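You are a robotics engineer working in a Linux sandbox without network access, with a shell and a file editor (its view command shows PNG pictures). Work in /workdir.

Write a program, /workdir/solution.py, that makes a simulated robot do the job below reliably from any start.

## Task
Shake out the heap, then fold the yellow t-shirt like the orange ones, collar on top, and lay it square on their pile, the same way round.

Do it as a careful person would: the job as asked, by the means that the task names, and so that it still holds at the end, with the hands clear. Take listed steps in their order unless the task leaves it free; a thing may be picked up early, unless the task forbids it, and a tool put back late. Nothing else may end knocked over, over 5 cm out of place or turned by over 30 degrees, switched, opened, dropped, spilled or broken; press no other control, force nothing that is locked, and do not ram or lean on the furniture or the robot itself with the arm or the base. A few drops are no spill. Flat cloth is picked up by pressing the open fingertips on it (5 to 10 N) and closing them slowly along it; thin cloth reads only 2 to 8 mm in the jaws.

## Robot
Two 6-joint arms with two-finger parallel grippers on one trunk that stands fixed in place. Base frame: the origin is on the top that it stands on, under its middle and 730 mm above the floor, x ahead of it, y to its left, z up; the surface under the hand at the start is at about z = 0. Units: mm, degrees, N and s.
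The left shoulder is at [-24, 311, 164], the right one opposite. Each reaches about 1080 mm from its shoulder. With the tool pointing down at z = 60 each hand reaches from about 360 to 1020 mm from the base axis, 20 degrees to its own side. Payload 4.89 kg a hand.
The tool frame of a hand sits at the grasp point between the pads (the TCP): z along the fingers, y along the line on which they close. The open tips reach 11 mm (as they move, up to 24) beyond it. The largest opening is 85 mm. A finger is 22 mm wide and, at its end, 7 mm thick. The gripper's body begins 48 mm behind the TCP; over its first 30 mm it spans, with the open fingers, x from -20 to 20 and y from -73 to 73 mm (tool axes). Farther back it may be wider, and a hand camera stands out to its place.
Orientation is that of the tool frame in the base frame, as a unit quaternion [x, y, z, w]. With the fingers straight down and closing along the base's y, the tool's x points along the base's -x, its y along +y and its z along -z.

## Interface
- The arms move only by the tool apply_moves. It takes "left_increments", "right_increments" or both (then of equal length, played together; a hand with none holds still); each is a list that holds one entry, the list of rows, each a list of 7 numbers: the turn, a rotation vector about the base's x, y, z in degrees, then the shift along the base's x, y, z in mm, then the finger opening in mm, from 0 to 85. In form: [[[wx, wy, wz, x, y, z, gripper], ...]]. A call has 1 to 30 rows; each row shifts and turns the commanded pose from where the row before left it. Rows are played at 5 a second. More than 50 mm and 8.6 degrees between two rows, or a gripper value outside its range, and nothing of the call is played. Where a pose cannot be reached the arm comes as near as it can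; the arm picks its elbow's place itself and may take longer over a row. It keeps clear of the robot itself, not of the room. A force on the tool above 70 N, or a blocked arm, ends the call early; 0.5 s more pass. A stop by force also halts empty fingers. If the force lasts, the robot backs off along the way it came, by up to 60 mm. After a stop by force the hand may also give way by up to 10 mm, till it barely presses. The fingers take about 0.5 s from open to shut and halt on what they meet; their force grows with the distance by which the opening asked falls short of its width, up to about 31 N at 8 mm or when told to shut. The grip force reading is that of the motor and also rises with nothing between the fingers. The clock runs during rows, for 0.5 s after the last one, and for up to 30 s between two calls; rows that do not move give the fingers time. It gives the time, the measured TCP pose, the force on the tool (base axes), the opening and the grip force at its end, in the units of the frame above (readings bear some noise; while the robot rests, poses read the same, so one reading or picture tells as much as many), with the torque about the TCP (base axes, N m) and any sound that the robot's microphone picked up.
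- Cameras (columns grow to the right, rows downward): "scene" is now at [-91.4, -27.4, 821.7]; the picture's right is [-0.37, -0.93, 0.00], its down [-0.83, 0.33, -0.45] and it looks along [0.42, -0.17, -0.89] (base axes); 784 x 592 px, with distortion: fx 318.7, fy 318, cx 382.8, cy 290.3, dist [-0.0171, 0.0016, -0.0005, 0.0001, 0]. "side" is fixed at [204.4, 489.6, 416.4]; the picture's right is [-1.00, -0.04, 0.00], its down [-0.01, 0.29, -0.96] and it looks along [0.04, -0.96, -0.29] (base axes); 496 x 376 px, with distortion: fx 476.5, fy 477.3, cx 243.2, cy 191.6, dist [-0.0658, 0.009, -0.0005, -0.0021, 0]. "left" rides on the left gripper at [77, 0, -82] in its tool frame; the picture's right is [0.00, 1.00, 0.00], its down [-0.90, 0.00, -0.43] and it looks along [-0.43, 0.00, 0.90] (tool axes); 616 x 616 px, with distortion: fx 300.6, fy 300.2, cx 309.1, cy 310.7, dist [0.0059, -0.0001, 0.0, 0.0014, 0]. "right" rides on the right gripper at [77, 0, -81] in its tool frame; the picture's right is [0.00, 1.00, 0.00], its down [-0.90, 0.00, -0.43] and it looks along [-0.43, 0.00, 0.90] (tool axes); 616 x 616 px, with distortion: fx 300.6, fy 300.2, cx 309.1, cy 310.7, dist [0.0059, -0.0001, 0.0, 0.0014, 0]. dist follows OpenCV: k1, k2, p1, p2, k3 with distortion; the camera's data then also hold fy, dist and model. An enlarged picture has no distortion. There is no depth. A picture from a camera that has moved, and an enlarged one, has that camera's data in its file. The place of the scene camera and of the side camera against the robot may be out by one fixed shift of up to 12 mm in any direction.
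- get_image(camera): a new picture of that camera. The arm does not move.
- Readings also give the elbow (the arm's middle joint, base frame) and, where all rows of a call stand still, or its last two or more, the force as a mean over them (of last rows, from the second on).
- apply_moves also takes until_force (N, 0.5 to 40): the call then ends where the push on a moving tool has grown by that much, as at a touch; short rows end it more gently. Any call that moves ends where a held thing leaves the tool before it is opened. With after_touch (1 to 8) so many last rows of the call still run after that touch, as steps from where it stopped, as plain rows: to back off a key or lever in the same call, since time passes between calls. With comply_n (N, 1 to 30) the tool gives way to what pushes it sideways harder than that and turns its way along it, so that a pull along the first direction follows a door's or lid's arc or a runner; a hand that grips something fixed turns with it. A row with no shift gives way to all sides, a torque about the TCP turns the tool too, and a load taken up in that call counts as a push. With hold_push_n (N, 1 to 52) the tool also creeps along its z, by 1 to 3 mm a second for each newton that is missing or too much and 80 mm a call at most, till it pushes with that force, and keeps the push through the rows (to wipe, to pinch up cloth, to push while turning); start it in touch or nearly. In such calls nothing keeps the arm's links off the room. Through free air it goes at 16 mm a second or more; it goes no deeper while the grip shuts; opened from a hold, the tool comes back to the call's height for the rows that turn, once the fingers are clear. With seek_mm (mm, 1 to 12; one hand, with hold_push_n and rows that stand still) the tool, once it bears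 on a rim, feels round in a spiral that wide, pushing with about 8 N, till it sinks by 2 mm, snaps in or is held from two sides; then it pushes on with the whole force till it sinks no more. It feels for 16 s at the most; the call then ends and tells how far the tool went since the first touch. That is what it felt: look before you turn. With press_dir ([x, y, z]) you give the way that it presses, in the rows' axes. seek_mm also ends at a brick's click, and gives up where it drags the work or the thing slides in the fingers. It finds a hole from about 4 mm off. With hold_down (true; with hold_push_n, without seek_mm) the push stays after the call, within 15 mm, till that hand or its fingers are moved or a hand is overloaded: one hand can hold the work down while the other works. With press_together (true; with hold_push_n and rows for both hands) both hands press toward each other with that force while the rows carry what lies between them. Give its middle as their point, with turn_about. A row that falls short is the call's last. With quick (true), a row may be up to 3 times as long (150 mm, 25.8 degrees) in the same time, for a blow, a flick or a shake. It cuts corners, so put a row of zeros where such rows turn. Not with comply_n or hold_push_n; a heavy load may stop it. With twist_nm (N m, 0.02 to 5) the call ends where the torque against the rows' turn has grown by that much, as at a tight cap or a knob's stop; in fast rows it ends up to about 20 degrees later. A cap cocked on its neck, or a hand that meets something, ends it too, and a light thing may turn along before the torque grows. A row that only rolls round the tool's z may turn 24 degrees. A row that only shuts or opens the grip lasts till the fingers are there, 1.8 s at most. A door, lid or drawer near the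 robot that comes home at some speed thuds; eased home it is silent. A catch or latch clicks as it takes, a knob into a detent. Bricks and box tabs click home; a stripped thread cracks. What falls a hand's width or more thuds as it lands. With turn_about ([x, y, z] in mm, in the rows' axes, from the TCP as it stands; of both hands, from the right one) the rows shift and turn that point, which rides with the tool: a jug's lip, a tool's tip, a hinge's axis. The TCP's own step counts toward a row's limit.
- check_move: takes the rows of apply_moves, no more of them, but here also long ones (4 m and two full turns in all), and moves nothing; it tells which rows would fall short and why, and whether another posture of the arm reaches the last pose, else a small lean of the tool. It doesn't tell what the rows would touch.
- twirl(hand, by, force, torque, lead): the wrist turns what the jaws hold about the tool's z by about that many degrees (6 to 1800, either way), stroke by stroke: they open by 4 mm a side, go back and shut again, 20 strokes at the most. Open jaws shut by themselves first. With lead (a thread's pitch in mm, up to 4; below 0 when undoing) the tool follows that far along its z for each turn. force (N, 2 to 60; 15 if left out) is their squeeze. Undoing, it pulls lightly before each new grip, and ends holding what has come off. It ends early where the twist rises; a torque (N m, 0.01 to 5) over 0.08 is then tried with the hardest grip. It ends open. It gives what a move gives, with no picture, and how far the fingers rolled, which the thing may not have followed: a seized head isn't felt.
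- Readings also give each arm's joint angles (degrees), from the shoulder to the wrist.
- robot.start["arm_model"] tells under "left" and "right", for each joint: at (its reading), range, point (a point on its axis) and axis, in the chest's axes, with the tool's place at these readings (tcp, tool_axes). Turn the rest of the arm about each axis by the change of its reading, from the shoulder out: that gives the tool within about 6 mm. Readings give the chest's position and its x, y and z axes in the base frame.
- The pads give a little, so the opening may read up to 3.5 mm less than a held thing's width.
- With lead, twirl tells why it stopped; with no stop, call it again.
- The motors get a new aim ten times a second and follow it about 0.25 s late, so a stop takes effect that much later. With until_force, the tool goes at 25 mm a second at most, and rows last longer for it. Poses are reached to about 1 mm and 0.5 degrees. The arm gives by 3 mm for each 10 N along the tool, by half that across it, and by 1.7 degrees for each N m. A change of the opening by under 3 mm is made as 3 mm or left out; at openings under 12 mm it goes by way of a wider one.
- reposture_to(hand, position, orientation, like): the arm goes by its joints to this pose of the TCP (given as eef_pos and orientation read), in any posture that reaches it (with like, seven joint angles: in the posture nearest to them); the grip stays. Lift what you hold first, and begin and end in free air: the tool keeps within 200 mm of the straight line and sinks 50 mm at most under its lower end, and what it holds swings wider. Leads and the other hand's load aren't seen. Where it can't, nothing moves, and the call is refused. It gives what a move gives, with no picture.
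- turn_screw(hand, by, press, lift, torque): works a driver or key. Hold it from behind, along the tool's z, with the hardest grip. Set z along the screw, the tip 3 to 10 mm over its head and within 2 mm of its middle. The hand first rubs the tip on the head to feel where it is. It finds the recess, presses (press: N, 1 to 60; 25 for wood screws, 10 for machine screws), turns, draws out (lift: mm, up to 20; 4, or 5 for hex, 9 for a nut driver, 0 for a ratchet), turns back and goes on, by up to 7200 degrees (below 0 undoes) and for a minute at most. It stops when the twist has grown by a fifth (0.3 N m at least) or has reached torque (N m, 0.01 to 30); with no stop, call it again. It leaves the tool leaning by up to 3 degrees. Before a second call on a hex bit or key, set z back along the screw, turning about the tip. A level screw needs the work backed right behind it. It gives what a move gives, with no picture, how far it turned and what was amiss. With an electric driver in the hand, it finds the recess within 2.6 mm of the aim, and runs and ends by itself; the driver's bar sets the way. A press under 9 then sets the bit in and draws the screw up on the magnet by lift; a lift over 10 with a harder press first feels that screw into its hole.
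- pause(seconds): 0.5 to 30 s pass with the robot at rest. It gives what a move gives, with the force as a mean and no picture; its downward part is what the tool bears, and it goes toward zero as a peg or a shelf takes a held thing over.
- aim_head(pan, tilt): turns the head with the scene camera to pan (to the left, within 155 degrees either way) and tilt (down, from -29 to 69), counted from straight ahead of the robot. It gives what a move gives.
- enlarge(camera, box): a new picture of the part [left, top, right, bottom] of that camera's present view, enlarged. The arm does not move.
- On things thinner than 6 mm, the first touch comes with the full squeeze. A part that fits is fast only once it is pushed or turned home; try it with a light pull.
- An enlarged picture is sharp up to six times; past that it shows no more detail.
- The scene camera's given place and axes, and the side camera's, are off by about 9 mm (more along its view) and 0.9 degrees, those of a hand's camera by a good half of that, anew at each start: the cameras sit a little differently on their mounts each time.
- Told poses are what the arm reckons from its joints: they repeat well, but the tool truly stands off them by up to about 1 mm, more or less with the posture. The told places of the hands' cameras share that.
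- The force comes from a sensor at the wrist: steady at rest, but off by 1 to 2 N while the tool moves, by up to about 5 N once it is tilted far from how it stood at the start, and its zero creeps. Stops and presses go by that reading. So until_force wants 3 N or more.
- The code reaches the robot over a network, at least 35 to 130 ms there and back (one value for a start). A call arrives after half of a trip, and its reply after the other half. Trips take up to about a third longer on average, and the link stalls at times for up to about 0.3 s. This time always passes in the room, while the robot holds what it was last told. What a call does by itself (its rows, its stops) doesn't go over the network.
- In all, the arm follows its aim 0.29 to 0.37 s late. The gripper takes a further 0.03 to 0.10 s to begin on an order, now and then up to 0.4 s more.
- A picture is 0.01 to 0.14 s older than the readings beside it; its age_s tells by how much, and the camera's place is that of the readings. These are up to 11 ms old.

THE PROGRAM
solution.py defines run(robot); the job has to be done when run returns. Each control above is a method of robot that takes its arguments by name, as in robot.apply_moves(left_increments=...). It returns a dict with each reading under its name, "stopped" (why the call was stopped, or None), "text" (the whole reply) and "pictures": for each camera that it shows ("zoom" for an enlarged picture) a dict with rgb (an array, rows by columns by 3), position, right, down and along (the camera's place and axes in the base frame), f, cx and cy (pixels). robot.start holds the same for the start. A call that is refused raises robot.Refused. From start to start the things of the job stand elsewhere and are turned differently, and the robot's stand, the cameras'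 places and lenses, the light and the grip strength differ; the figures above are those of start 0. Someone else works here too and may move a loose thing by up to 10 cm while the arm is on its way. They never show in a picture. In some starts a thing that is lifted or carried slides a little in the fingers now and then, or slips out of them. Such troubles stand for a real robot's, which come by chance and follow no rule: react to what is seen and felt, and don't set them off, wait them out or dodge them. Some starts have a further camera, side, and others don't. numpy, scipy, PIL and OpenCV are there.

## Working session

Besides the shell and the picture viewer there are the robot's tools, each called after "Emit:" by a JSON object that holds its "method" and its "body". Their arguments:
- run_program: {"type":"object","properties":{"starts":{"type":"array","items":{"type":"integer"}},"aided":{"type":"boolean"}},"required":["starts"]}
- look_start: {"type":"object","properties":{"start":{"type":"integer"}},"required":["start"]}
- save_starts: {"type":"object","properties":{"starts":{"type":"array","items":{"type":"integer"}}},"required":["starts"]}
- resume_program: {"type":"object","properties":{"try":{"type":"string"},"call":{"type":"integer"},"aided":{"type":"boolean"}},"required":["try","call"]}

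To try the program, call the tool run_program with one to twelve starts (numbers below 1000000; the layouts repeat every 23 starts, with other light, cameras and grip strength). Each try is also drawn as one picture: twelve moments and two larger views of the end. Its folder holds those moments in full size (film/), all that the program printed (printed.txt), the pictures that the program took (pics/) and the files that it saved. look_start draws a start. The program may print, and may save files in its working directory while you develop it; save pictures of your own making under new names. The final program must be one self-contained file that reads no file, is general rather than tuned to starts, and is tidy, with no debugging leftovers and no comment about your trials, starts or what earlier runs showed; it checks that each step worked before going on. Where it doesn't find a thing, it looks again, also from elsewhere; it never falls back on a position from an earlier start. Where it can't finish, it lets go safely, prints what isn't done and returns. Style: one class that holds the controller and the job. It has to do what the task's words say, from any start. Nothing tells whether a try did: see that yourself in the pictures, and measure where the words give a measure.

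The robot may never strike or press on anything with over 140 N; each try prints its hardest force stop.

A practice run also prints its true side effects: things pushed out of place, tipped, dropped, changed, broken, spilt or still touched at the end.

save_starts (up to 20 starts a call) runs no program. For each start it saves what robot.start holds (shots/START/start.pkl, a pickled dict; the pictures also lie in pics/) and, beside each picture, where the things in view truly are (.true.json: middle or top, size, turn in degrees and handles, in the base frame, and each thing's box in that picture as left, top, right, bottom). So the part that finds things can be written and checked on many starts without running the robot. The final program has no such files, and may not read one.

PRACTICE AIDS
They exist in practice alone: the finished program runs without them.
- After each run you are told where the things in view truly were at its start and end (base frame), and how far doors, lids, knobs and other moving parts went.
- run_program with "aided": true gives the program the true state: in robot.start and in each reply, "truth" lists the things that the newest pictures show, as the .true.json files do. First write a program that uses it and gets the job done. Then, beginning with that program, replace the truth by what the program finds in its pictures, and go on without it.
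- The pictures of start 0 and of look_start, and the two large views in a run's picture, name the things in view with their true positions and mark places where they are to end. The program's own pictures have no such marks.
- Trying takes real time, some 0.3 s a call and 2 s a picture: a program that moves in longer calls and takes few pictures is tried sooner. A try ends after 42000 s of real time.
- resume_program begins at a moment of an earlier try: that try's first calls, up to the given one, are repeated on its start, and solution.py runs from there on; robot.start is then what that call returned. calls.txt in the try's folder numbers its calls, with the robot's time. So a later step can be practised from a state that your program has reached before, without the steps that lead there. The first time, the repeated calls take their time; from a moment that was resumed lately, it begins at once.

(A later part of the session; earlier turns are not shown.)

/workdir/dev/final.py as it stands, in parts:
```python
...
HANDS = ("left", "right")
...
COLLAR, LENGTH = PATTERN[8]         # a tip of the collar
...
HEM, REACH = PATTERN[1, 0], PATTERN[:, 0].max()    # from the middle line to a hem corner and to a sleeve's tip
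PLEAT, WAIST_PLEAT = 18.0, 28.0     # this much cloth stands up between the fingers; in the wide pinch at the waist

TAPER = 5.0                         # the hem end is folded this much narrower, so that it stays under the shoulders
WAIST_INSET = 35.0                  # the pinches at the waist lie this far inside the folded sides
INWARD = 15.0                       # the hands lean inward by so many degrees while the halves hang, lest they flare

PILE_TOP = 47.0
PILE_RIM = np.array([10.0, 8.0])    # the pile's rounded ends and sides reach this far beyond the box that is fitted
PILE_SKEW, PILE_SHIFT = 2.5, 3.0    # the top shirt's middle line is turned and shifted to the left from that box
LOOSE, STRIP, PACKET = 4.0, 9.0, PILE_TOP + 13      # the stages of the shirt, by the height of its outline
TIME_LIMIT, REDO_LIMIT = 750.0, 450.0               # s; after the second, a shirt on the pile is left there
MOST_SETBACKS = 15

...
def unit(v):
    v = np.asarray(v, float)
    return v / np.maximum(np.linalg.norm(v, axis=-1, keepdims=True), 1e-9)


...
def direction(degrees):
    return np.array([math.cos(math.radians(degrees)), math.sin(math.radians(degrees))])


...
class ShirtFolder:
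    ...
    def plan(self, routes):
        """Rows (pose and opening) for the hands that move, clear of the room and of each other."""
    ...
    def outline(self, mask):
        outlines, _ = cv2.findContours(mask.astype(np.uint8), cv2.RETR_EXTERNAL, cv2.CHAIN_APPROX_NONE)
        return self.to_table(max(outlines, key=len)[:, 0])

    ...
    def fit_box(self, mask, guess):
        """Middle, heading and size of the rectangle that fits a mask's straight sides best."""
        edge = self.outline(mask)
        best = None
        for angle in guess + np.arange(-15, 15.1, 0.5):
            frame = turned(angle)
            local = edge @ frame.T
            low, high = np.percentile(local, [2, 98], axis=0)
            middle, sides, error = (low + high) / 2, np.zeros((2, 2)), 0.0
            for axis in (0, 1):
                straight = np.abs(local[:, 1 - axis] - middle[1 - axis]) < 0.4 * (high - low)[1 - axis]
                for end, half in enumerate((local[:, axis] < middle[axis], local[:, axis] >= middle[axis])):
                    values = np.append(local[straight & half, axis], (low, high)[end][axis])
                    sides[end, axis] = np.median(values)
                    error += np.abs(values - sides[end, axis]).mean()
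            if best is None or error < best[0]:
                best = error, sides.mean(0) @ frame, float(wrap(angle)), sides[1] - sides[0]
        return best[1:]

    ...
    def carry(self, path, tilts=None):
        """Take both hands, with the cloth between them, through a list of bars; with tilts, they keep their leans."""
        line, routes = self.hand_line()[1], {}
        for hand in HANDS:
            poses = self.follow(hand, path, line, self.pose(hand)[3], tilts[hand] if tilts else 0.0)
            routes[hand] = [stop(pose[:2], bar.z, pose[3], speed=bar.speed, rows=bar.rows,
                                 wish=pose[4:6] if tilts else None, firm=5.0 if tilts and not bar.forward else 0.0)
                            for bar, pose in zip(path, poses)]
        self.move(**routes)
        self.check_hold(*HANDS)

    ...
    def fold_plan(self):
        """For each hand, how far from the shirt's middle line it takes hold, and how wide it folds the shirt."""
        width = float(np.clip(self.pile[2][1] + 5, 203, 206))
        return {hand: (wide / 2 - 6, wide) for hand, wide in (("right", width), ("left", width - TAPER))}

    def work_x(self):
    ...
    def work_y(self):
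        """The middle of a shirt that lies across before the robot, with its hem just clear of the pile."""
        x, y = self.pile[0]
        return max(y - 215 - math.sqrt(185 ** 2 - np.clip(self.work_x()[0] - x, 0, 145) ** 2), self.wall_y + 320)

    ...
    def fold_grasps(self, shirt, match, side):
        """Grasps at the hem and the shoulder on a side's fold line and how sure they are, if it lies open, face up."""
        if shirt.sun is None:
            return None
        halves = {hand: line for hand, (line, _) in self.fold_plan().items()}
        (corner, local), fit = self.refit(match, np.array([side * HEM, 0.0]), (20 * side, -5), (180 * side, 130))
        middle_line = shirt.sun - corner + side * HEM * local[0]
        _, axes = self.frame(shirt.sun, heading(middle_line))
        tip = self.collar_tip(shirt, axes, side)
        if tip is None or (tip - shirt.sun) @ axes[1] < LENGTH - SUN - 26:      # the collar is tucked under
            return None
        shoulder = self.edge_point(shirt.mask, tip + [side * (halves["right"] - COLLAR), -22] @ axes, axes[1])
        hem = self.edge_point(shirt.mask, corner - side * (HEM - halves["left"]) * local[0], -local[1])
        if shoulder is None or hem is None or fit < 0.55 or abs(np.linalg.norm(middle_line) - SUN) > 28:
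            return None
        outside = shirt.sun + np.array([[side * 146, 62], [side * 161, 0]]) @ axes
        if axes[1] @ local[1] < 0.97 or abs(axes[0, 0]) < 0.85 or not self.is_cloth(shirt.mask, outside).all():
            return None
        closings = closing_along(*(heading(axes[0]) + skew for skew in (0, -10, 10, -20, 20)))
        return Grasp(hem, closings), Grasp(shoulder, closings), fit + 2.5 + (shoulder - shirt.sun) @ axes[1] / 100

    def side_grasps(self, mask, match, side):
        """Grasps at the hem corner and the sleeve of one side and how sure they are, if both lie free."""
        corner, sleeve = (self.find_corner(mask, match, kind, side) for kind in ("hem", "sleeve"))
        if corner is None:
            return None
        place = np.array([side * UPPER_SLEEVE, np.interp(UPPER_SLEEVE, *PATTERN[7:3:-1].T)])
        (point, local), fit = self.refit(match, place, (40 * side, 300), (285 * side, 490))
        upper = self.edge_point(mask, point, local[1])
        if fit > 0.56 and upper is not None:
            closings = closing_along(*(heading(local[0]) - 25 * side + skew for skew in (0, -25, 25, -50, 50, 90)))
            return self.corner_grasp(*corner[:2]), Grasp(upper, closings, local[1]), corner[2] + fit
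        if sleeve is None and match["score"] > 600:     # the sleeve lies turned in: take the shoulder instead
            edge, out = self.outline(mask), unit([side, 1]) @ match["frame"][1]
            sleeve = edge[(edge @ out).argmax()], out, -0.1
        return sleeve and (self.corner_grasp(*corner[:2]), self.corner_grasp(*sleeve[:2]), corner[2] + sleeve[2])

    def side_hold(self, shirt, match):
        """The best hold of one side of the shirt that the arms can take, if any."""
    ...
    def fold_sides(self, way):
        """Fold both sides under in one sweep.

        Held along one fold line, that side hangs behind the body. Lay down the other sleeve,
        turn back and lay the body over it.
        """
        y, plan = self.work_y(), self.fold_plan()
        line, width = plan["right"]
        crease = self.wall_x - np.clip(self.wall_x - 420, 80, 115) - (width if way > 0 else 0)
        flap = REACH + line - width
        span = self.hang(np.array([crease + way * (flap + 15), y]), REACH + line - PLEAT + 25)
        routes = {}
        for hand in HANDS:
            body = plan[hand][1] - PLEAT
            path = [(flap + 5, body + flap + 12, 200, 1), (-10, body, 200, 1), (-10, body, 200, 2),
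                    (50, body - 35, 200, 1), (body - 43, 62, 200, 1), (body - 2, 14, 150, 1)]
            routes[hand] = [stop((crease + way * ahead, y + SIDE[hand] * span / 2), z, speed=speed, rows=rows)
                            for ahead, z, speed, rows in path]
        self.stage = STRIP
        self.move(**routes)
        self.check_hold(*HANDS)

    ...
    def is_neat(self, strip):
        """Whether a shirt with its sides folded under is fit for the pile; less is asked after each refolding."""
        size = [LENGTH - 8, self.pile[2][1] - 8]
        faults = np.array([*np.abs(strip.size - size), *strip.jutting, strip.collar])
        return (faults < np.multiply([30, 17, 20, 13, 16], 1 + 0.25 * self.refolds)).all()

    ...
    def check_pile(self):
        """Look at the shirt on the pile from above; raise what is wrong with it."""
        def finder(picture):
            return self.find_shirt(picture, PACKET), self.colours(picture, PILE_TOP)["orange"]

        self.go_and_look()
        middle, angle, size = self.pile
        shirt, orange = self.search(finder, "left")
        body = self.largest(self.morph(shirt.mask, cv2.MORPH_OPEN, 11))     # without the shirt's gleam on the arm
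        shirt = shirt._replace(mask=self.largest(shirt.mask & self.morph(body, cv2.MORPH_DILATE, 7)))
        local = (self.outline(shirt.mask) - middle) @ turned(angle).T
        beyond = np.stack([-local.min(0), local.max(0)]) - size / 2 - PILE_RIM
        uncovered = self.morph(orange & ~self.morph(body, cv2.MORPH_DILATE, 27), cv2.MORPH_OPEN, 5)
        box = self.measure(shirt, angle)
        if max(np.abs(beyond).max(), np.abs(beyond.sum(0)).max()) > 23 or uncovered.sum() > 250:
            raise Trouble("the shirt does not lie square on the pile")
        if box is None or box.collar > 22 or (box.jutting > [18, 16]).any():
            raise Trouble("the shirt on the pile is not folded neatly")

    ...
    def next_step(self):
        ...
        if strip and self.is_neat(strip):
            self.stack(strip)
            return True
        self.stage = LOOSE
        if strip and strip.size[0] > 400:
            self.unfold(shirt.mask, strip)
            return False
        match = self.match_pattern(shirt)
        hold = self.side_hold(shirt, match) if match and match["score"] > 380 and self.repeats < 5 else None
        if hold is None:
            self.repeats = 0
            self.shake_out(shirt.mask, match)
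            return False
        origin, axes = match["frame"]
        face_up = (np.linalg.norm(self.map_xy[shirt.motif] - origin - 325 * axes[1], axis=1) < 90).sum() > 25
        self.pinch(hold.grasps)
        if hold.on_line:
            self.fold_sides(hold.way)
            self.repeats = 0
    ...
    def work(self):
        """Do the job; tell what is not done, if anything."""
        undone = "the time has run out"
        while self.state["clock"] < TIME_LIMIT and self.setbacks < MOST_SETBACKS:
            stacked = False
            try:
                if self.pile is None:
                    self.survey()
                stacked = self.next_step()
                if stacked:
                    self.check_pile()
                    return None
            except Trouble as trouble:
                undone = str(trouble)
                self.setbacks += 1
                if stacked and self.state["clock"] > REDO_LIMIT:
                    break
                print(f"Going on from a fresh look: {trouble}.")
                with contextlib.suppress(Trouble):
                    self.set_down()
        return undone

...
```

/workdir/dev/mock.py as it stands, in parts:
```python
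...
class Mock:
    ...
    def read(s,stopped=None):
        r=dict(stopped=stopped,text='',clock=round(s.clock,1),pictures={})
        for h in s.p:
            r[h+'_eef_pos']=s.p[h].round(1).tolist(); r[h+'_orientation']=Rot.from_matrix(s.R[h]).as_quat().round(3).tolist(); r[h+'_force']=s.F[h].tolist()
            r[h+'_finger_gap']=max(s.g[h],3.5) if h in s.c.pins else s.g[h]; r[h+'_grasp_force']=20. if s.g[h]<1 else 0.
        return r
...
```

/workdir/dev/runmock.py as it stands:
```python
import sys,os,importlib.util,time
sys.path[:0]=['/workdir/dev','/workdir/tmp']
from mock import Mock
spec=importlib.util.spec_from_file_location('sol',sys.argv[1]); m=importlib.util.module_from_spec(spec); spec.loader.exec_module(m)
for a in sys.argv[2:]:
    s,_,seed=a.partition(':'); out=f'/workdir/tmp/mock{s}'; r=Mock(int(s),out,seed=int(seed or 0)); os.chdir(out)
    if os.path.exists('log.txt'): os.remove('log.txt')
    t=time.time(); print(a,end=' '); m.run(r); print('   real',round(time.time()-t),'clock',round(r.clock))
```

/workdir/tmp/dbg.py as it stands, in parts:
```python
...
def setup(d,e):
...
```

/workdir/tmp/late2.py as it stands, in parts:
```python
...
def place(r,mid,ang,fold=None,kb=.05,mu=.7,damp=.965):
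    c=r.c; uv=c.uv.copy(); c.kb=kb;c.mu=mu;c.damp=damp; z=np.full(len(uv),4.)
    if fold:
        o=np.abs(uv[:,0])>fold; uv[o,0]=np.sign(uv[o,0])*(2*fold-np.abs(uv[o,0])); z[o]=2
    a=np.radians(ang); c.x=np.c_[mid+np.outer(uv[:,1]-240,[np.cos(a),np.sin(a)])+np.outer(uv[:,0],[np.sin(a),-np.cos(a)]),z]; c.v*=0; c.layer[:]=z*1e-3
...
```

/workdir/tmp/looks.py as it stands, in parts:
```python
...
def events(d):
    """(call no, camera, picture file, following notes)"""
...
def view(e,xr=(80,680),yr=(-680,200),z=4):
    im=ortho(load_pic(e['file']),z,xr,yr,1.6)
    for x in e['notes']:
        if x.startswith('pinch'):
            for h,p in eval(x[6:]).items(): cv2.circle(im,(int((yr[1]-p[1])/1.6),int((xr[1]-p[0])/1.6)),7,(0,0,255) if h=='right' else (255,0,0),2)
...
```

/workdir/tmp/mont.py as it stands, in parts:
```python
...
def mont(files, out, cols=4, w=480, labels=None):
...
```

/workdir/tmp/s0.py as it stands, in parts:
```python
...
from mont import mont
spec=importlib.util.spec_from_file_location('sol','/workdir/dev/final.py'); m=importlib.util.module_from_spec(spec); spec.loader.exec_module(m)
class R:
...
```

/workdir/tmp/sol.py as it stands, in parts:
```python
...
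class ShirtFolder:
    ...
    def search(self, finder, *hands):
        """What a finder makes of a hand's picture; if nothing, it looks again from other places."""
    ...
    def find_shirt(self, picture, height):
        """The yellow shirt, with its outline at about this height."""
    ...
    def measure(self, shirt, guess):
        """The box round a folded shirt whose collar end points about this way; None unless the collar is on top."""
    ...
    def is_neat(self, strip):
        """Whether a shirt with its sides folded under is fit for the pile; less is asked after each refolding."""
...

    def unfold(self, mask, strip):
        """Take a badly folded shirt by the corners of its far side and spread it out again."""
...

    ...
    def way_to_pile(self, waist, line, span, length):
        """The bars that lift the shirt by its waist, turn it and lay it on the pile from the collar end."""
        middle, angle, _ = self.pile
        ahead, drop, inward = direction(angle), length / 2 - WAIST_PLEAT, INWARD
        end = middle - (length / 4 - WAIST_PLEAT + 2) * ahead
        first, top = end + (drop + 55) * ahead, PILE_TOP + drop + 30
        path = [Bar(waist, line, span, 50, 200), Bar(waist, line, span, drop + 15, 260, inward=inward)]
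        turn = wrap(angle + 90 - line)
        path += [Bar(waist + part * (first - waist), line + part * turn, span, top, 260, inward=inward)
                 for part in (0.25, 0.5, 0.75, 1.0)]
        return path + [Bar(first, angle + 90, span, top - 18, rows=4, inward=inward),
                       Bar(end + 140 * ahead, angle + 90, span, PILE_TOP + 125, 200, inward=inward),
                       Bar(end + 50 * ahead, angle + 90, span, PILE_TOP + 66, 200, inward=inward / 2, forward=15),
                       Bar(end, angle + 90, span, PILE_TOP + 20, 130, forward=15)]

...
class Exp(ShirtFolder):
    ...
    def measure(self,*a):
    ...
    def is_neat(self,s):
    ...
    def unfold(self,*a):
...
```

```bash
cd /workdir; cp dev/final.py dev/final_025.py; python3 - <<'EOF'
s=open('dev/final.py').read()
def rep(a,b):
    global s
    assert s.count(a)==1,(s.count(a),a)
    s=s.replace(a,b)
rep("TAPER = 5.0                         #","TAPER = 13.0                        #")
rep("INWARD = 15.0                       #","INWARD = 19.0                       #")
rep("PILE_RIM = np.array([10.0, 8.0])    # the pile's rounded ends and sides reach this far beyond the box that is fitted",
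    "PILE_RIM = 10.0                     # the pile's rounded edges reach this far beyond the box that is fitted")
rep("TIME_LIMIT, REDO_LIMIT = 750.0, 450.0               # s; after the second, a shirt on the pile is left there\n",
    "TIME_LIMIT = 780.0                  # s\n"
    "SPARE_TIME, REDO_TIME = 330.0, 560.0    # till then a near miss on the pile is made again, and a clear miss\n")
rep("if stacked and self.state[\"clock\"] > REDO_LIMIT:","if stacked and self.state[\"clock\"] > REDO_TIME:")
rep('''        """For each hand, how far from the shirt's middle line it takes hold, and how wide it folds the shirt."""
        width = float(np.clip(self.pile[2][1] + 5, 203, 206))
        return {hand: (wide / 2 - 6, wide) for hand, wide in (("right", width), ("left", width - TAPER))}
''','''        """How far from the shirt's middle line the hands take hold, and how wide they fold it at the shoulders."""
        width = float(np.clip(self.pile[2][1] + 8, 206, 210))
        return width / 2 - 6, width
''')
rep('''        halves = {hand: line for hand, (line, _) in self.fold_plan().items()}
''','''        line = self.fold_plan()[0]
''')
rep('[side * (halves["right"] - COLLAR), -22]','[side * (line - COLLAR), -22]')
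rep('(HEM - halves["left"])','(HEM - line)')
rep('''        y, plan = self.work_y(), self.fold_plan()
        line, width = plan["right"]
''','''        y, (line, width) = self.work_y(), self.fold_plan()
''')
rep('''        for hand in HANDS:
            body = plan[hand][1] - PLEAT
''','''        for hand, body in (("left", width - TAPER - PLEAT), ("right", width - PLEAT)):
''')
rep('''        if sleeve is None and match["score"] > 600:     # the sleeve lies turned in: take the shoulder instead
            edge, out = self.outline(mask), unit([side, 1]) @ match["frame"][1]
            sleeve = edge[(edge @ out).argmax()], out, -0.1
''','')
rep("np.multiply([30, 17, 20, 13, 16], 1 + 0.25 * self.refolds)","np.multiply([30, 17, 23, 15, 16], 1 + 0.2 * self.refolds)")
rep("size = [LENGTH - 8, self.pile[2][1] - 8]","size = [LENGTH - 8, self.fold_plan()[1] - 13]")
rep('''        edge = self.outline(mask)
        outs = {hand: direction(strip.angle + 90''','''        across = (self.map_xy - strip.middle) @ direction(strip.angle + 90)
        edge = self.outline(mask & (np.abs(across) < strip.size[1] / 2))        # without flaps that jut out
        outs = {hand: direction(strip.angle + 90''')
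rep('''        if max(np.abs(beyond).max(), np.abs(beyond.sum(0)).max()) > 23 or uncovered.sum() > 250:
''','''        off, collar, jutting = (19, 14, [18, 13]) if self.state["clock"] < SPARE_TIME else (24, 22, [20, 16])
        if max(np.abs(beyond).max(), np.abs(beyond.sum(0)).max()) > off or uncovered.sum() > 250:
''')
rep("box.collar > 22 or (box.jutting > [18, 16]).any()","box.collar > collar or (box.jutting > jutting).any()")
rep('''        hold = self.side_hold(shirt, match) if match and match["score"] > 380 and self.repeats < 5 else None
        if hold is None:
''','''        hold = self.side_hold(shirt, match) if match and match["score"] > 380 else None
        if hold is None or self.repeats > (5 if hold.on_line else 3):
''')
open('dev/final.py','w').write(s)
EOF
diff dev/final_025.py dev/final.py; awk 'length>120' dev/final.py; cat tmp/force.py; cat tmp/c24.py
```

```text
46c46
< TAPER = 5.0                         # the hem end is folded this much narrower, so that it stays under the shoulders
---
> TAPER = 13.0                        # the hem end is folded this much narrower, so that it stays under the shoulders
48c48
< INWARD = 15.0                       # the hands lean inward by so many degrees while the halves hang, lest they flare
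---
> INWARD = 19.0                       # the hands lean inward by so many degrees while the halves hang, lest they flare
51c51
< PILE_RIM = np.array([10.0, 8.0])    # the pile's rounded ends and sides reach this far beyond the box that is fitted
---
> PILE_RIM = 10.0                     # the pile's rounded edges reach this far beyond the box that is fitted
54c54,55
< TIME_LIMIT, REDO_LIMIT = 750.0, 450.0               # s; after the second, a shirt on the pile is left there
---
> TIME_LIMIT = 780.0                  # s
> SPARE_TIME, REDO_TIME = 330.0, 560.0    # till then a near miss on the pile is made again, and a clear miss
916,918c917,919
<         """For each hand, how far from the shirt's middle line it takes hold, and how wide it folds the shirt."""
<         width = float(np.clip(self.pile[2][1] + 5, 203, 206))
<         return {hand: (wide / 2 - 6, wide) for hand, wide in (("right", width), ("left", width - TAPER))}
---
>         """How far from the shirt's middle line the hands take hold, and how wide they fold it at the shoulders."""
>         width = float(np.clip(self.pile[2][1] + 8, 206, 210))
>         return width / 2 - 6, width
949c950
<         halves = {hand: line for hand, (line, _) in self.fold_plan().items()}
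---
>         line = self.fold_plan()[0]
956,957c957,958
<         shoulder = self.edge_point(shirt.mask, tip + [side * (halves["right"] - COLLAR), -22] @ axes, axes[1])
<         hem = self.edge_point(shirt.mask, corner - side * (HEM - halves["left"]) * local[0], -local[1])
---
>         shoulder = self.edge_point(shirt.mask, tip + [side * (line - COLLAR), -22] @ axes, axes[1])
>         hem = self.edge_point(shirt.mask, corner - side * (HEM - line) * local[0], -local[1])
977,979d977
<         if sleeve is None and match["score"] > 600:     # the sleeve lies turned in: take the shoulder instead
<             edge, out = self.outline(mask), unit([side, 1]) @ match["frame"][1]
<             sleeve = edge[(edge @ out).argmax()], out, -0.1
1006,1007c1004
<         y, plan = self.work_y(), self.fold_plan()
<         line, width = plan["right"]
---
>         y, (line, width) = self.work_y(), self.fold_plan()
1012,1013c1009
<         for hand in HANDS:
<             body = plan[hand][1] - PLEAT
---
>         for hand, body in (("left", width - TAPER - PLEAT), ("right", width - PLEAT)):
1036c1032
<         size = [LENGTH - 8, self.pile[2][1] - 8]
---
>         size = [LENGTH - 8, self.fold_plan()[1] - 13]
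1038c1034
<         return (faults < np.multiply([30, 17, 20, 13, 16], 1 + 0.25 * self.refolds)).all()
---
>         return (faults < np.multiply([30, 17, 23, 15, 16], 1 + 0.2 * self.refolds)).all()
1042c1038,1039
<         edge = self.outline(mask)
---
>         across = (self.map_xy - strip.middle) @ direction(strip.angle + 90)
>         edge = self.outline(mask & (np.abs(across) < strip.size[1] / 2))        # without flaps that jut out
1121c1118,1119
<         if max(np.abs(beyond).max(), np.abs(beyond.sum(0)).max()) > 23 or uncovered.sum() > 250:
---
>         off, collar, jutting = (19, 14, [18, 13]) if self.state["clock"] < SPARE_TIME else (24, 22, [20, 16])
>         if max(np.abs(beyond).max(), np.abs(beyond.sum(0)).max()) > off or uncovered.sum() > 250:
1123c1121
<         if box is None or box.collar > 22 or (box.jutting > [18, 16]).any():
---
>         if box is None or box.collar > collar or (box.jutting > jutting).any():
1159,1160c1157,1158
<         hold = self.side_hold(shirt, match) if match and match["score"] > 380 and self.repeats < 5 else None
<         if hold is None:
---
>         hold = self.side_hold(shirt, match) if match and match["score"] > 380 else None
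>         if hold is None or self.repeats > (5 if hold.on_line else 3):
1189c1187
<                 if stacked and self.state["clock"] > REDO_LIMIT:
---
>                 if stacked and self.state["clock"] > REDO_TIME:

_n=Exp.is_neat
Exp.is_neat=lambda self,s:(_n(self,s) or True)
_m=Exp.measure
def _meas(self,shirt,guess):
    b=_m(self,shirt,guess)
    if b is None and self.stage==STRIP:
        mid,ang,size=self.fit_box(shirt.mask,guess); b=Box(mid,ang,np.array([460.,195.]),np.zeros(2),0.)
    return b
Exp.measure=_meas
"""what check_pile measures, beside the truth"""
from dbg import *
for d in sorted(glob.glob('/workdir/runs/%s_*'%sys.argv[1])):
    ev=events(d); log=open(d+'/log.txt').read().split('\n'); pile=None; est=None
    for e in ev:
        n=' '.join(e['notes'])
        for x in e['notes']:
            if x.startswith('pile'): a=x.index(']'); est=(np.array(eval(x[5:a+1])),float(x[a+1:].split()[0]),np.array(eval(x[x.rindex('['):])))
        T=[json.loads(x.strip()[6:]) for x in e['notes'] if x.strip().startswith('truth')]; T=T[0] if T else []
        o=[t for t in T if 'orange' in t['name'] and t['centre'][2]>30]; pile=o[0] if o else pile
        if e['cam']=='left' and 'box' in n and 'neat' not in n:
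            y=[t for t in T if 'yellow' in t['name']][0]
            f,p=setup(d,e); shirt=f.find_shirt(p,60.); middle,angle,size=est
            body=f.largest(f.morph(shirt.mask,cv2.MORPH_OPEN,11)); shirt=shirt._replace(mask=f.largest(shirt.mask&f.morph(body,cv2.MORPH_DILATE,7)))
            L=(f.outline(shirt.mask)-middle)@m.turned(angle).T; beyond=np.stack([-L.min(0),L.max(0)])-size/2-m.PILE_RIM
            box=f.measure(shirt,angle); B=(f.outline(shirt.mask)-box.middle)@m.turned(box.angle).T
            gaps=[ (box.size.sum()/2-(B@s).max())/1.414 for s in ([1,1],[1,-1],[-1,1],[-1,-1])]
            C=(np.array(y['corners'])[:,:2]-pile['centre'][:2])@m.turned(pile['yaw']+90).T; N=(np.array(y['neck'])[:2]-pile['centre'][:2])@m.turned(pile['yaw']+90).T
            r=lambda v:np.round(v).astype(int).tolist()
            print(d.split('start')[1].rjust(6),'ends',r(beyond[:,0]),'sides',r(beyond[:,1]),'true',r([-C[:,1].min()-107.5,C[:,1].max()-107.5]),'sum',r(beyond.sum(0)),'true',r(np.ptp(C[:,1])-215),'jut',r(box.jutting),'collar',r(box.collar),'true',r(N[1]),'turn',r(box.angle-angle),'corners',r(gaps),'top',y['top_z'])
```

```bash
cd /workdir; sed -i 's/end = middle - (length \/ 4 - WAIST_PLEAT + 2) \* ahead/end = middle - (length \/ 4 - WAIST_PLEAT + 5) * ahead/' dev/final.py; grep -n "end = middle" dev/final.py
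sed -e 's/^VARIANTS=.*/VARIANTS=[(INWARD,TAPER)]*2/' dev/w2.py > dev/w3.py; cat dev/final.py dev/w3.py > tmp/sol.py; cat tmp/sol.py tmp/force.py > tmp/solm.py
cat > tmp/u25.py <<'EOF'
from dbg import *
ims=[];lab=[]
for d in sorted(glob.glob('/workdir/runs/025_*'))+sorted(glob.glob('/workdir/runs/024_*')):
    for e in events(d):
        n=' '.join(e['notes'])
        if e['file'] and 'neat' in n:
            f,p=setup(d,e); shirt=f.find_shirt(p,9.); b=f.measure(shirt,-90.); ok=f.is_neat(b)
            print(d[-10:],round(e['t']),b.size.round(),b.jutting.round(),round(b.collar),ok,'was',re.search(r'neat (\w+)',n).group(1))
            if 'neat False' in n:
                got={}; f.pinch=lambda g:got.update(g); f.spread=lambda *a:None; f.unfold(shirt.mask,b)
                e['notes']=['pinch '+str({h:g.place.round().tolist() for h,g in got.items()})]
                ims.append(view(e,(b.middle[0]-150,b.middle[0]+150),(b.middle[1]-280,b.middle[1]+280))); lab.append(d[-10:])
mont(ims,'/workdir/tmp/m1.png',4,480,lab)
EOF
cd tmp; python3 u25.py; cd ..; cat tmp/lay.py | head -40; (time python3 dev/runmock.py tmp/solm.py 0) 2>&1 | tail -8
```

```text
1051:        end = middle - (length / 4 - WAIST_PLEAT + 5) * ahead
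25_start55 263 [471. 192.] [18. 17.] 8 False was False
"""planned leans through the stacking moves, with a stand-in robot that follows the rows exactly"""
import sys,importlib.util,json,pickle,numpy as np
sys.path[:0]=['/workdir/dev','/workdir/tmp']
from mock import Mock
spec=importlib.util.spec_from_file_location('sol',sys.argv[1]); m=importlib.util.module_from_spec(spec); spec.loader.exec_module(m)
for a in sys.argv[3:]: exec(a,vars(m))
class Dry(Mock):
    def sim(s,T,a=None): s.clock+=T
class F(m.ShirtFolder):
    def search(s,*a): pass
    def check_hold(s,*a): pass
    def plan(s,routes):
        p=super().plan(routes); s.plans.append(p); return p
for k in eval(sys.argv[2]):
    r=Dry(k); f=F(r); f.plans=[]; f.wall_x,f.wall_y=r.wx,r.wy; px,py,a=r.L['pile']
    f.pile=(np.array([px-3.,py-3.]),a,np.array([223.,200.])); f.obstacles['pile']=(f.pile[0],145.,47.); f.obstacles['other heap']=(np.array([r.wx-148.,r.wy+993]),110.,125.)
    f.go_and_look()
    for x in ([r.wx-180] if r.wx<550 else [r.wx-220]):
        try: f.stack(m.Box(np.array([x,f.work_y()-10.]),-89.,np.array([478.,194.]),np.zeros(2),0.))
        except m.Trouble as t: print('TROUBLE',t)
    P=f.plans[-2]; Q=f.plans[-3]; Z=f.plans[-1]
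    g=lambda P:min(f.crowding(h,P[h][:,:6],P[m.OTHER[h]][:,:6])[1].min() for h in m.HANDS)
    print('layout',k,'wall',r.wx,'pile',px,py,a,'gaps %.0f %.0f %.0f'%(g(Q),g(P),g(Z)),len(f.plans),len(Z['left']),'pinch',[Q[h][0,4:6].round().astype(int).tolist() for h in m.HANDS])
    print('   z',P['left'][:,2].round().astype(int).tolist())
    for h in m.HANDS: print('  ',h[0],' '.join('%d/%d'%tuple(x) for x in P[h][:,4:6].round()))
0 Going on from a fresh look: the shirt does not lie square on the pile.
cap 290.2
   real 24 clock 290

real	0m24.086s
user	0m23.732s
sys	0m0.662sTraceback (most recent call last):
  File "/workdir/tmp/u25.py", line 12, in <module>
    ims.append(view(e,(b.middle[0]-150,b.middle[0]+150),(b.middle[1]-280,b.middle[1]+280))); lab.append(d[-10:])
               ^^^^
NameError: name 'view' is not defined
```

View /workdir/tmp/m1.png

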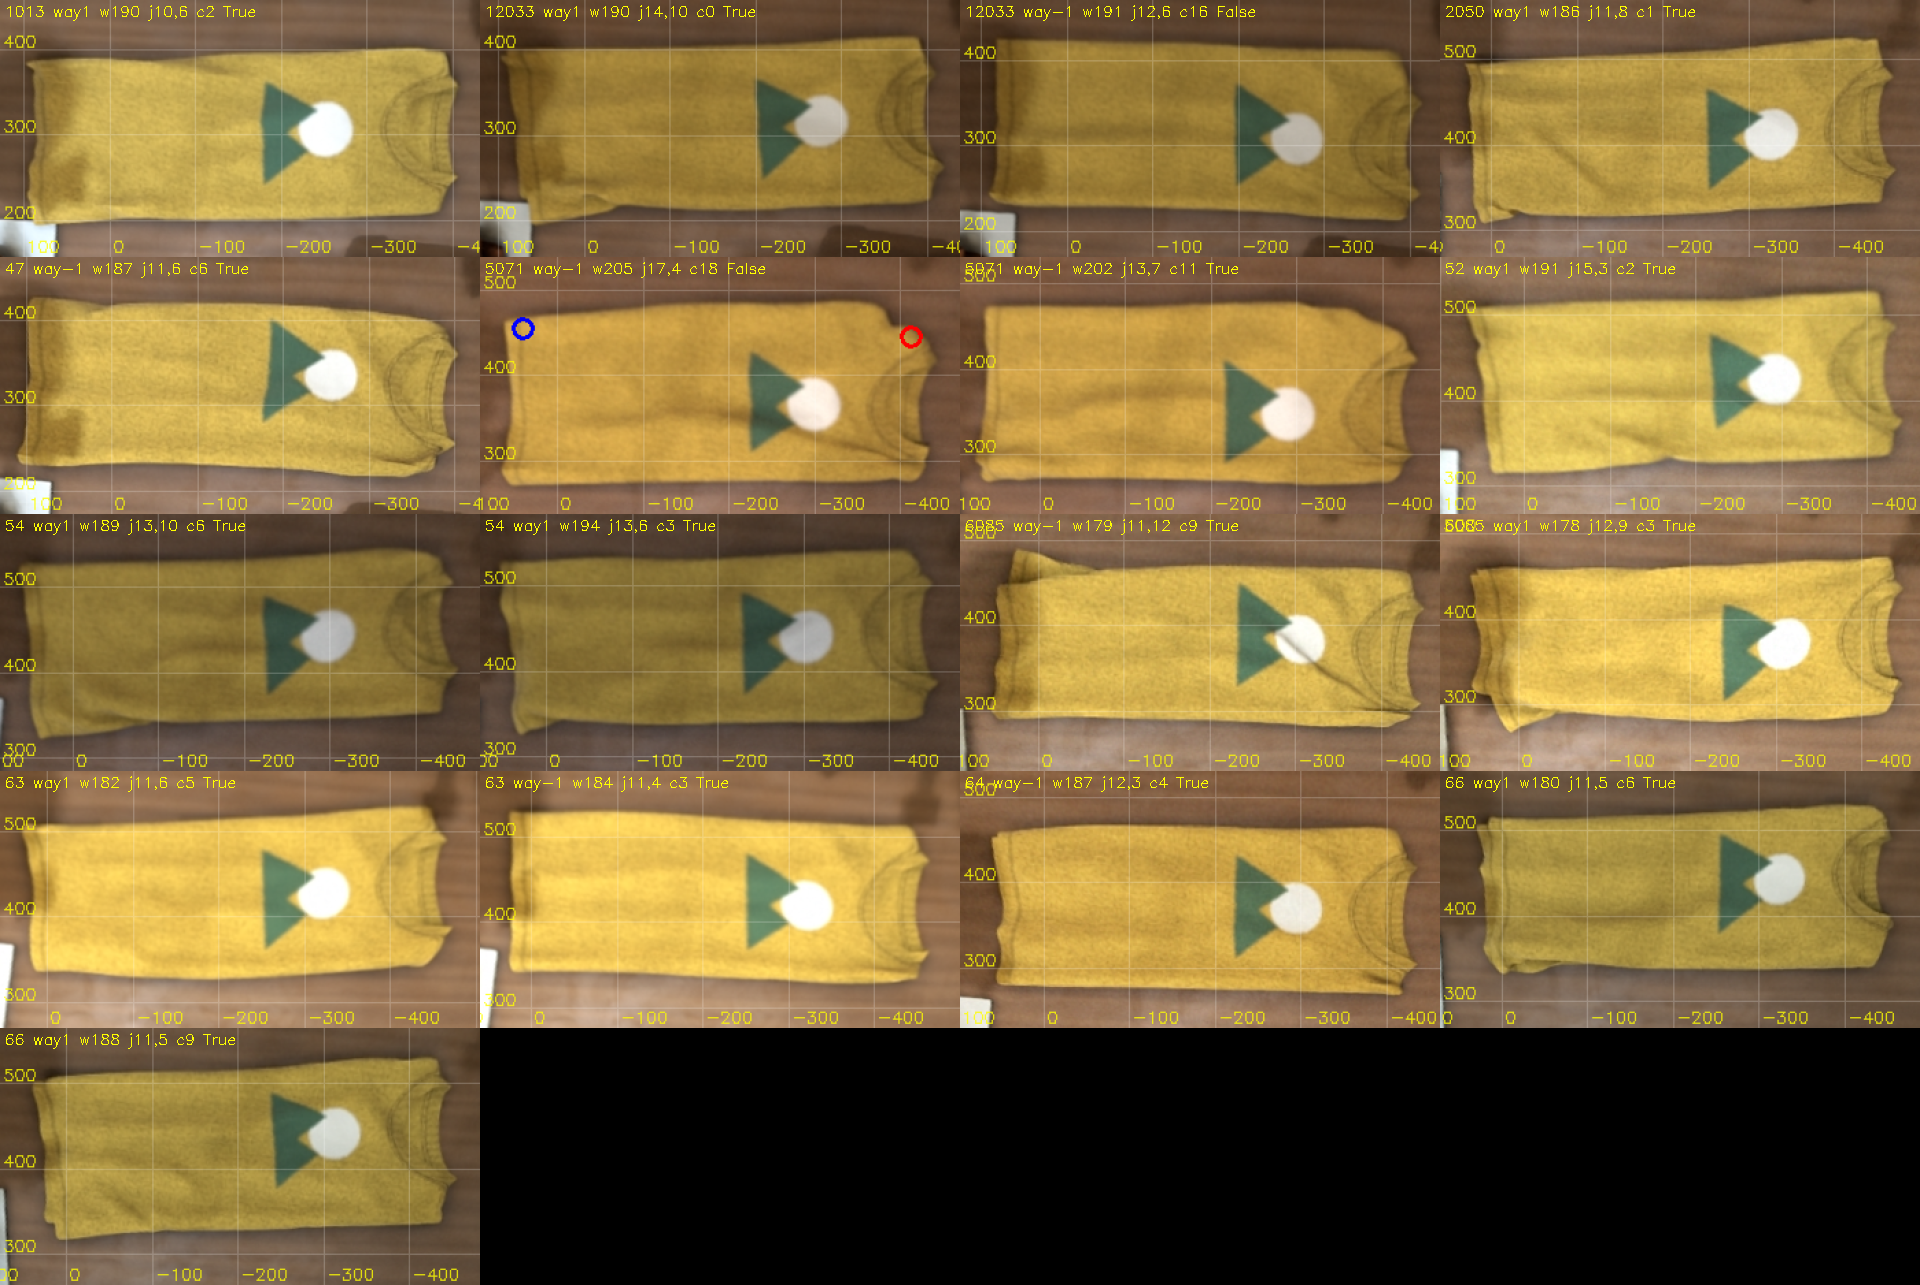

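```bash
cd /workdir/tmp; sed -i '1a from looks import view' u25.py; python3 u25.py; cd ..; python3 tmp/lay.py dev/final.py "range(23)" | grep -E "layout|TROUBLE"
```

```text
25_start55 263 [471. 192.] [18. 17.] 8 False was False
25_start55 306 [473. 184.] [11.  6.] 10 True was True
25_start57 151 [467. 187.] [14. 11.] 8 True was True
25_start57 308 [469. 200.] [11.  4.] 14 True was True
25_start59 141 [470. 186.] [10. 16.] 0 False was False
25_start59 188 [467. 200.] [24. 19.] 13 False was False
25_start59 232 [474. 213.] [24. 12.] 3 False was True
25_start65 136 [472. 194.] [12. 22.] 5 False was False
25_start65 195 [460. 197.] [25. 18.] 17 False was False
25_start67 175 [470. 200.] [10.  6.] 9 True was True
25_start68 229 [474. 198.] [12. 12.] 0 True was True
25_start69 213 [475. 192.] [12. 12.] 4 True was True
25_start71 140 [472. 188.] [12. 14.] 4 True was False
25_start71 193 [472. 190.] [12. 19.] 1 False was False
25_start71 267 [465. 208.] [22. 10.] 10 True was True
25_start93 310 [479. 192.] [13. 13.] 6 True was False
25_start96 114 [472. 189.] [22.  3.] 6 True was False
25_start96 158 [468. 196.] [25.  3.] 6 False was True
25_start96 304 [471. 198.] [11.  5.] 6 True was True
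_start1013 194 [480. 190.] [10.  6.] 2 True was True
start12033 171 [478. 190.] [14. 10.] 0 True was True
start12033 299 [479. 191.] [12.  6.] 16 False was False
_start2050 176 [477. 186.] [11.  7.] 1 True was True
24_start47 330 [485. 187.] [11.  6.] 6 True was True
_start5071 191 [478. 205.] [16.  4.] 18 False was False
_start5071 242 [484. 203.] [12.  8.] 9 True was True
24_start52 143 [469. 191.] [15.  3.] 2 True was True
24_start54 119 [481. 189.] [13. 10.] 6 True was True
24_start54 287 [479. 194.] [13.  6.] 3 True was True
_start6085 152 [479. 179.] [11. 12.] 9 False was True
_start6085 319 [480. 178.] [12.  9.] 3 False was True
24_start63 120 [473. 182.] [11.  6.] 5 True was True
24_start63 245 [472. 184.] [11.  4.] 3 True was True
24_start64 184 [471. 187.] [12.  3.] 4 True was True
24_start66 142 [460. 180.] [11.  5.] 6 True was True
24_start66 321 [463. 188.] [11.  5.] 9 True was True
layout 0 wall 650.0 pile 248.0 127.0 2.0 gaps 21 37 26 5 15 pinch [[5, 0], [10, 0]]
layout 1 wall 500.0 pile 65 215 -2 gaps 19 11 23 5 15 pinch [[15, 0], [25, 0]]
layout 2 wall 650.0 pile 274.0 109.0 2.0 gaps 13 48 48 5 15 pinch [[10, 0], [10, 0]]
layout 3 wall 650.0 pile 232.0 190.0 0.0 gaps 29 18 18 5 15 pinch [[5, 0], [15, 0]]
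layout 4 wall 500.0 pile 60 200 0 gaps 19 18 30 5 15 pinch [[15, 0], [20, 0]]
layout 5 wall 650.0 pile 241.0 142.0 8.0 gaps 20 42 32 5 15 pinch [[5, 0], [10, 0]]
layout 6 wall 650.0 pile 193 220 0 gaps 23 21 21 5 15 pinch [[15, 0], [25, 0]]
layout 7 wall 650.0 pile 207 169 3 gaps 25 29 30 5 15 pinch [[5, 0], [15, 0]]
layout 8 wall 650.0 pile 230.0 216.0 -4.0 gaps 16 31 27 5 15 pinch [[15, 0], [25, 0]]
layout 9 wall 650.0 pile 226 205 15 gaps 26 27 33 5 15 pinch [[10, 0], [20, 0]]
layout 10 wall 650.0 pile 244.0 128.0 0.0 gaps 21 29 29 5 15 pinch [[5, 0], [10, 0]]
layout 11 wall 600.0 pile 135 210 3 gaps 7 24 25 5 15 pinch [[15, 0], [20, 0]]
layout 12 wall 650.0 pile 237 152 2 gaps 15 31 31 5 15 pinch [[5, 0], [15, 0]]
layout 13 wall 600.0 pile 160 215 3 gaps 10 19 25 5 15 pinch [[15, 0], [15, 0]]
layout 14 wall 650.0 pile 267.0 136.0 -1.0 gaps 20 24 24 5 15 pinch [[5, 0], [10, 0]]
layout 15 wall 650.0 pile 217 193 3 gaps 18 24 24 5 15 pinch [[10, 0], [20, 0]]
layout 16 wall 650.0 pile 225.0 174.0 1.0 gaps 27 31 28 5 15 pinch [[5, 0], [15, 0]]
layout 17 wall 650.0 pile 236.0 183.0 -6.0 gaps 28 31 29 5 15 pinch [[5, 0], [15, 0]]
layout 18 wall 600.0 pile 140 210 0 gaps 6 24 24 5 15 pinch [[15, 0], [20, 0]]
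layout 19 wall 600.0 pile 140 210 0 gaps 6 24 24 5 15 pinch [[15, 0], [20, 0]]
layout 20 wall 650.0 pile 218.0 207.0 4.0 gaps 28 26 26 5 15 pinch [[10, 0], [20, 0]]
layout 21 wall 600.0 pile 160 215 0 gaps 10 19 26 5 15 pinch [[15, 0], [15, 0]]
layout 22 wall 650.0 pile 219.0 180.0 9.0 gaps 28 28 29 5 15 pinch [[5, 0], [15, 0]]
```

View /workdir/tmp/m1.png

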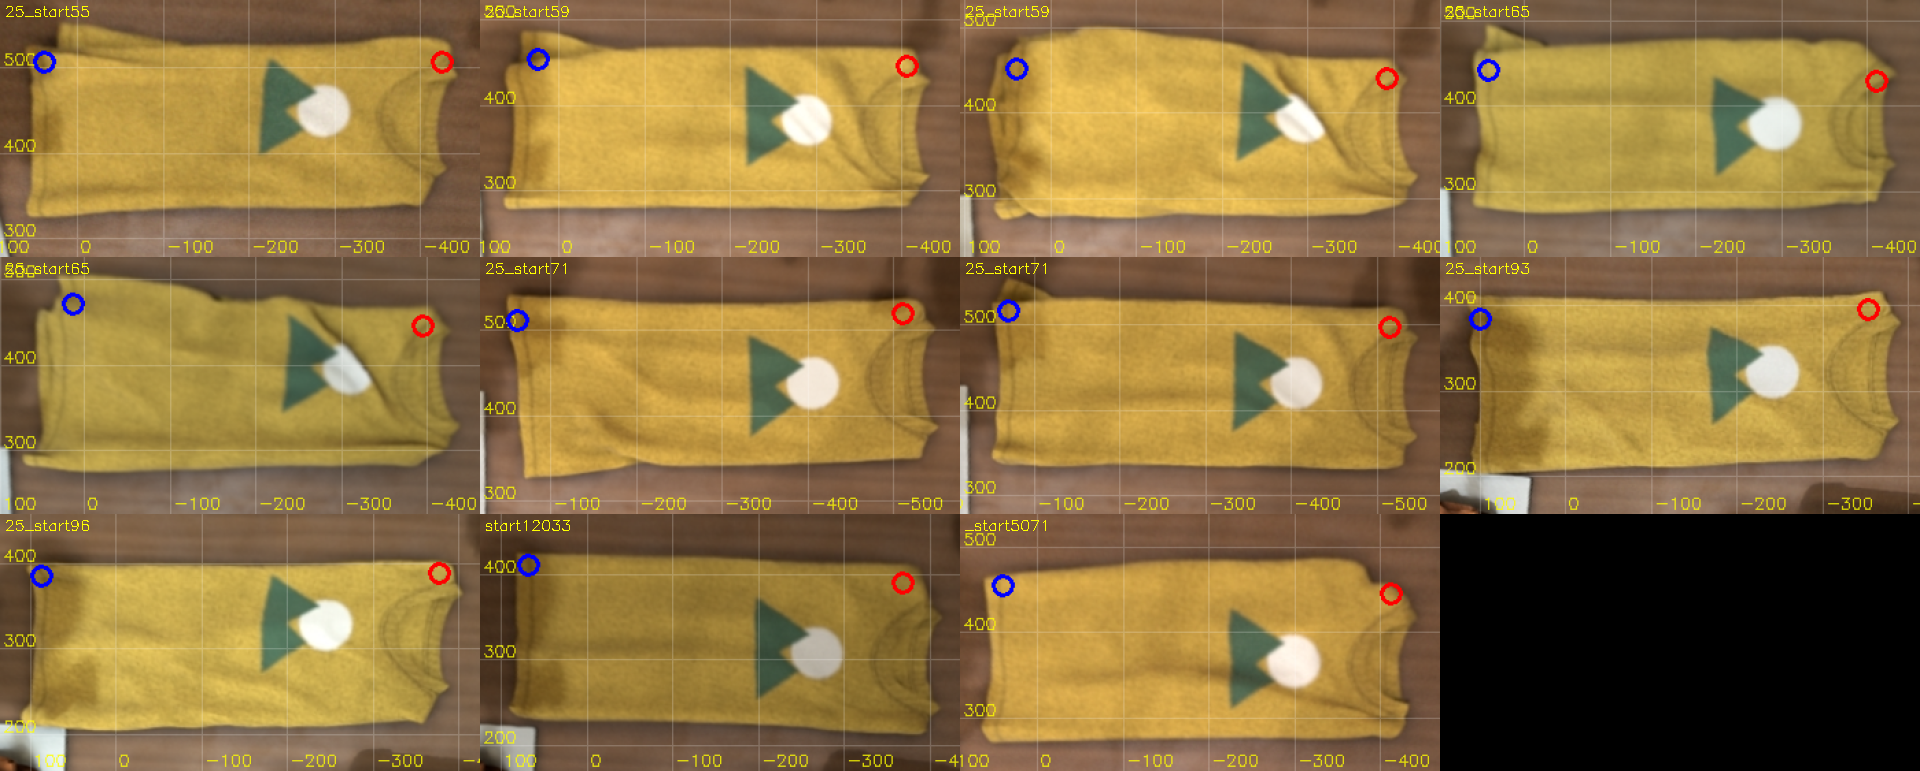

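```bash
cd /workdir; sed -i 's/np.multiply(\[30, 17, 23, 15, 16\]/np.multiply([30, 17, 26, 15, 16]/' dev/final.py; cp dev/final.py solution.py; cp dev/final.py dev/final_026.py; python3 -c "
import ast;ast.parse(open('solution.py').read())
import numpy as np
r=np.random.default_rng(2026); L=r.permutation(23)[:12]; S=[int(23*r.integers(600,4000)+l) for l in L]; print(S,[s%23 for s in S])"; for k in 4 11; do python3 dev/runmock.py solution.py $k 2>&1 | tail -3 & done; wait
```

```text
[64206, 78387, 65104, 48870, 49791, 40273, 26103, 35521, 25219, 31488, 80552, 54903] [13, 3, 14, 18, 19, 0, 21, 9, 11, 1, 6, 2]
Going on from a fresh look: the shirt stays tangled.
Not done: the yellow t-shirt does not lie neatly folded on the pile (the shirt stays tangled).
   real 51 clock 795
11 Not done: the yellow t-shirt does not lie neatly folded on the pile (the time has run out).
   real 52 clock 795
```

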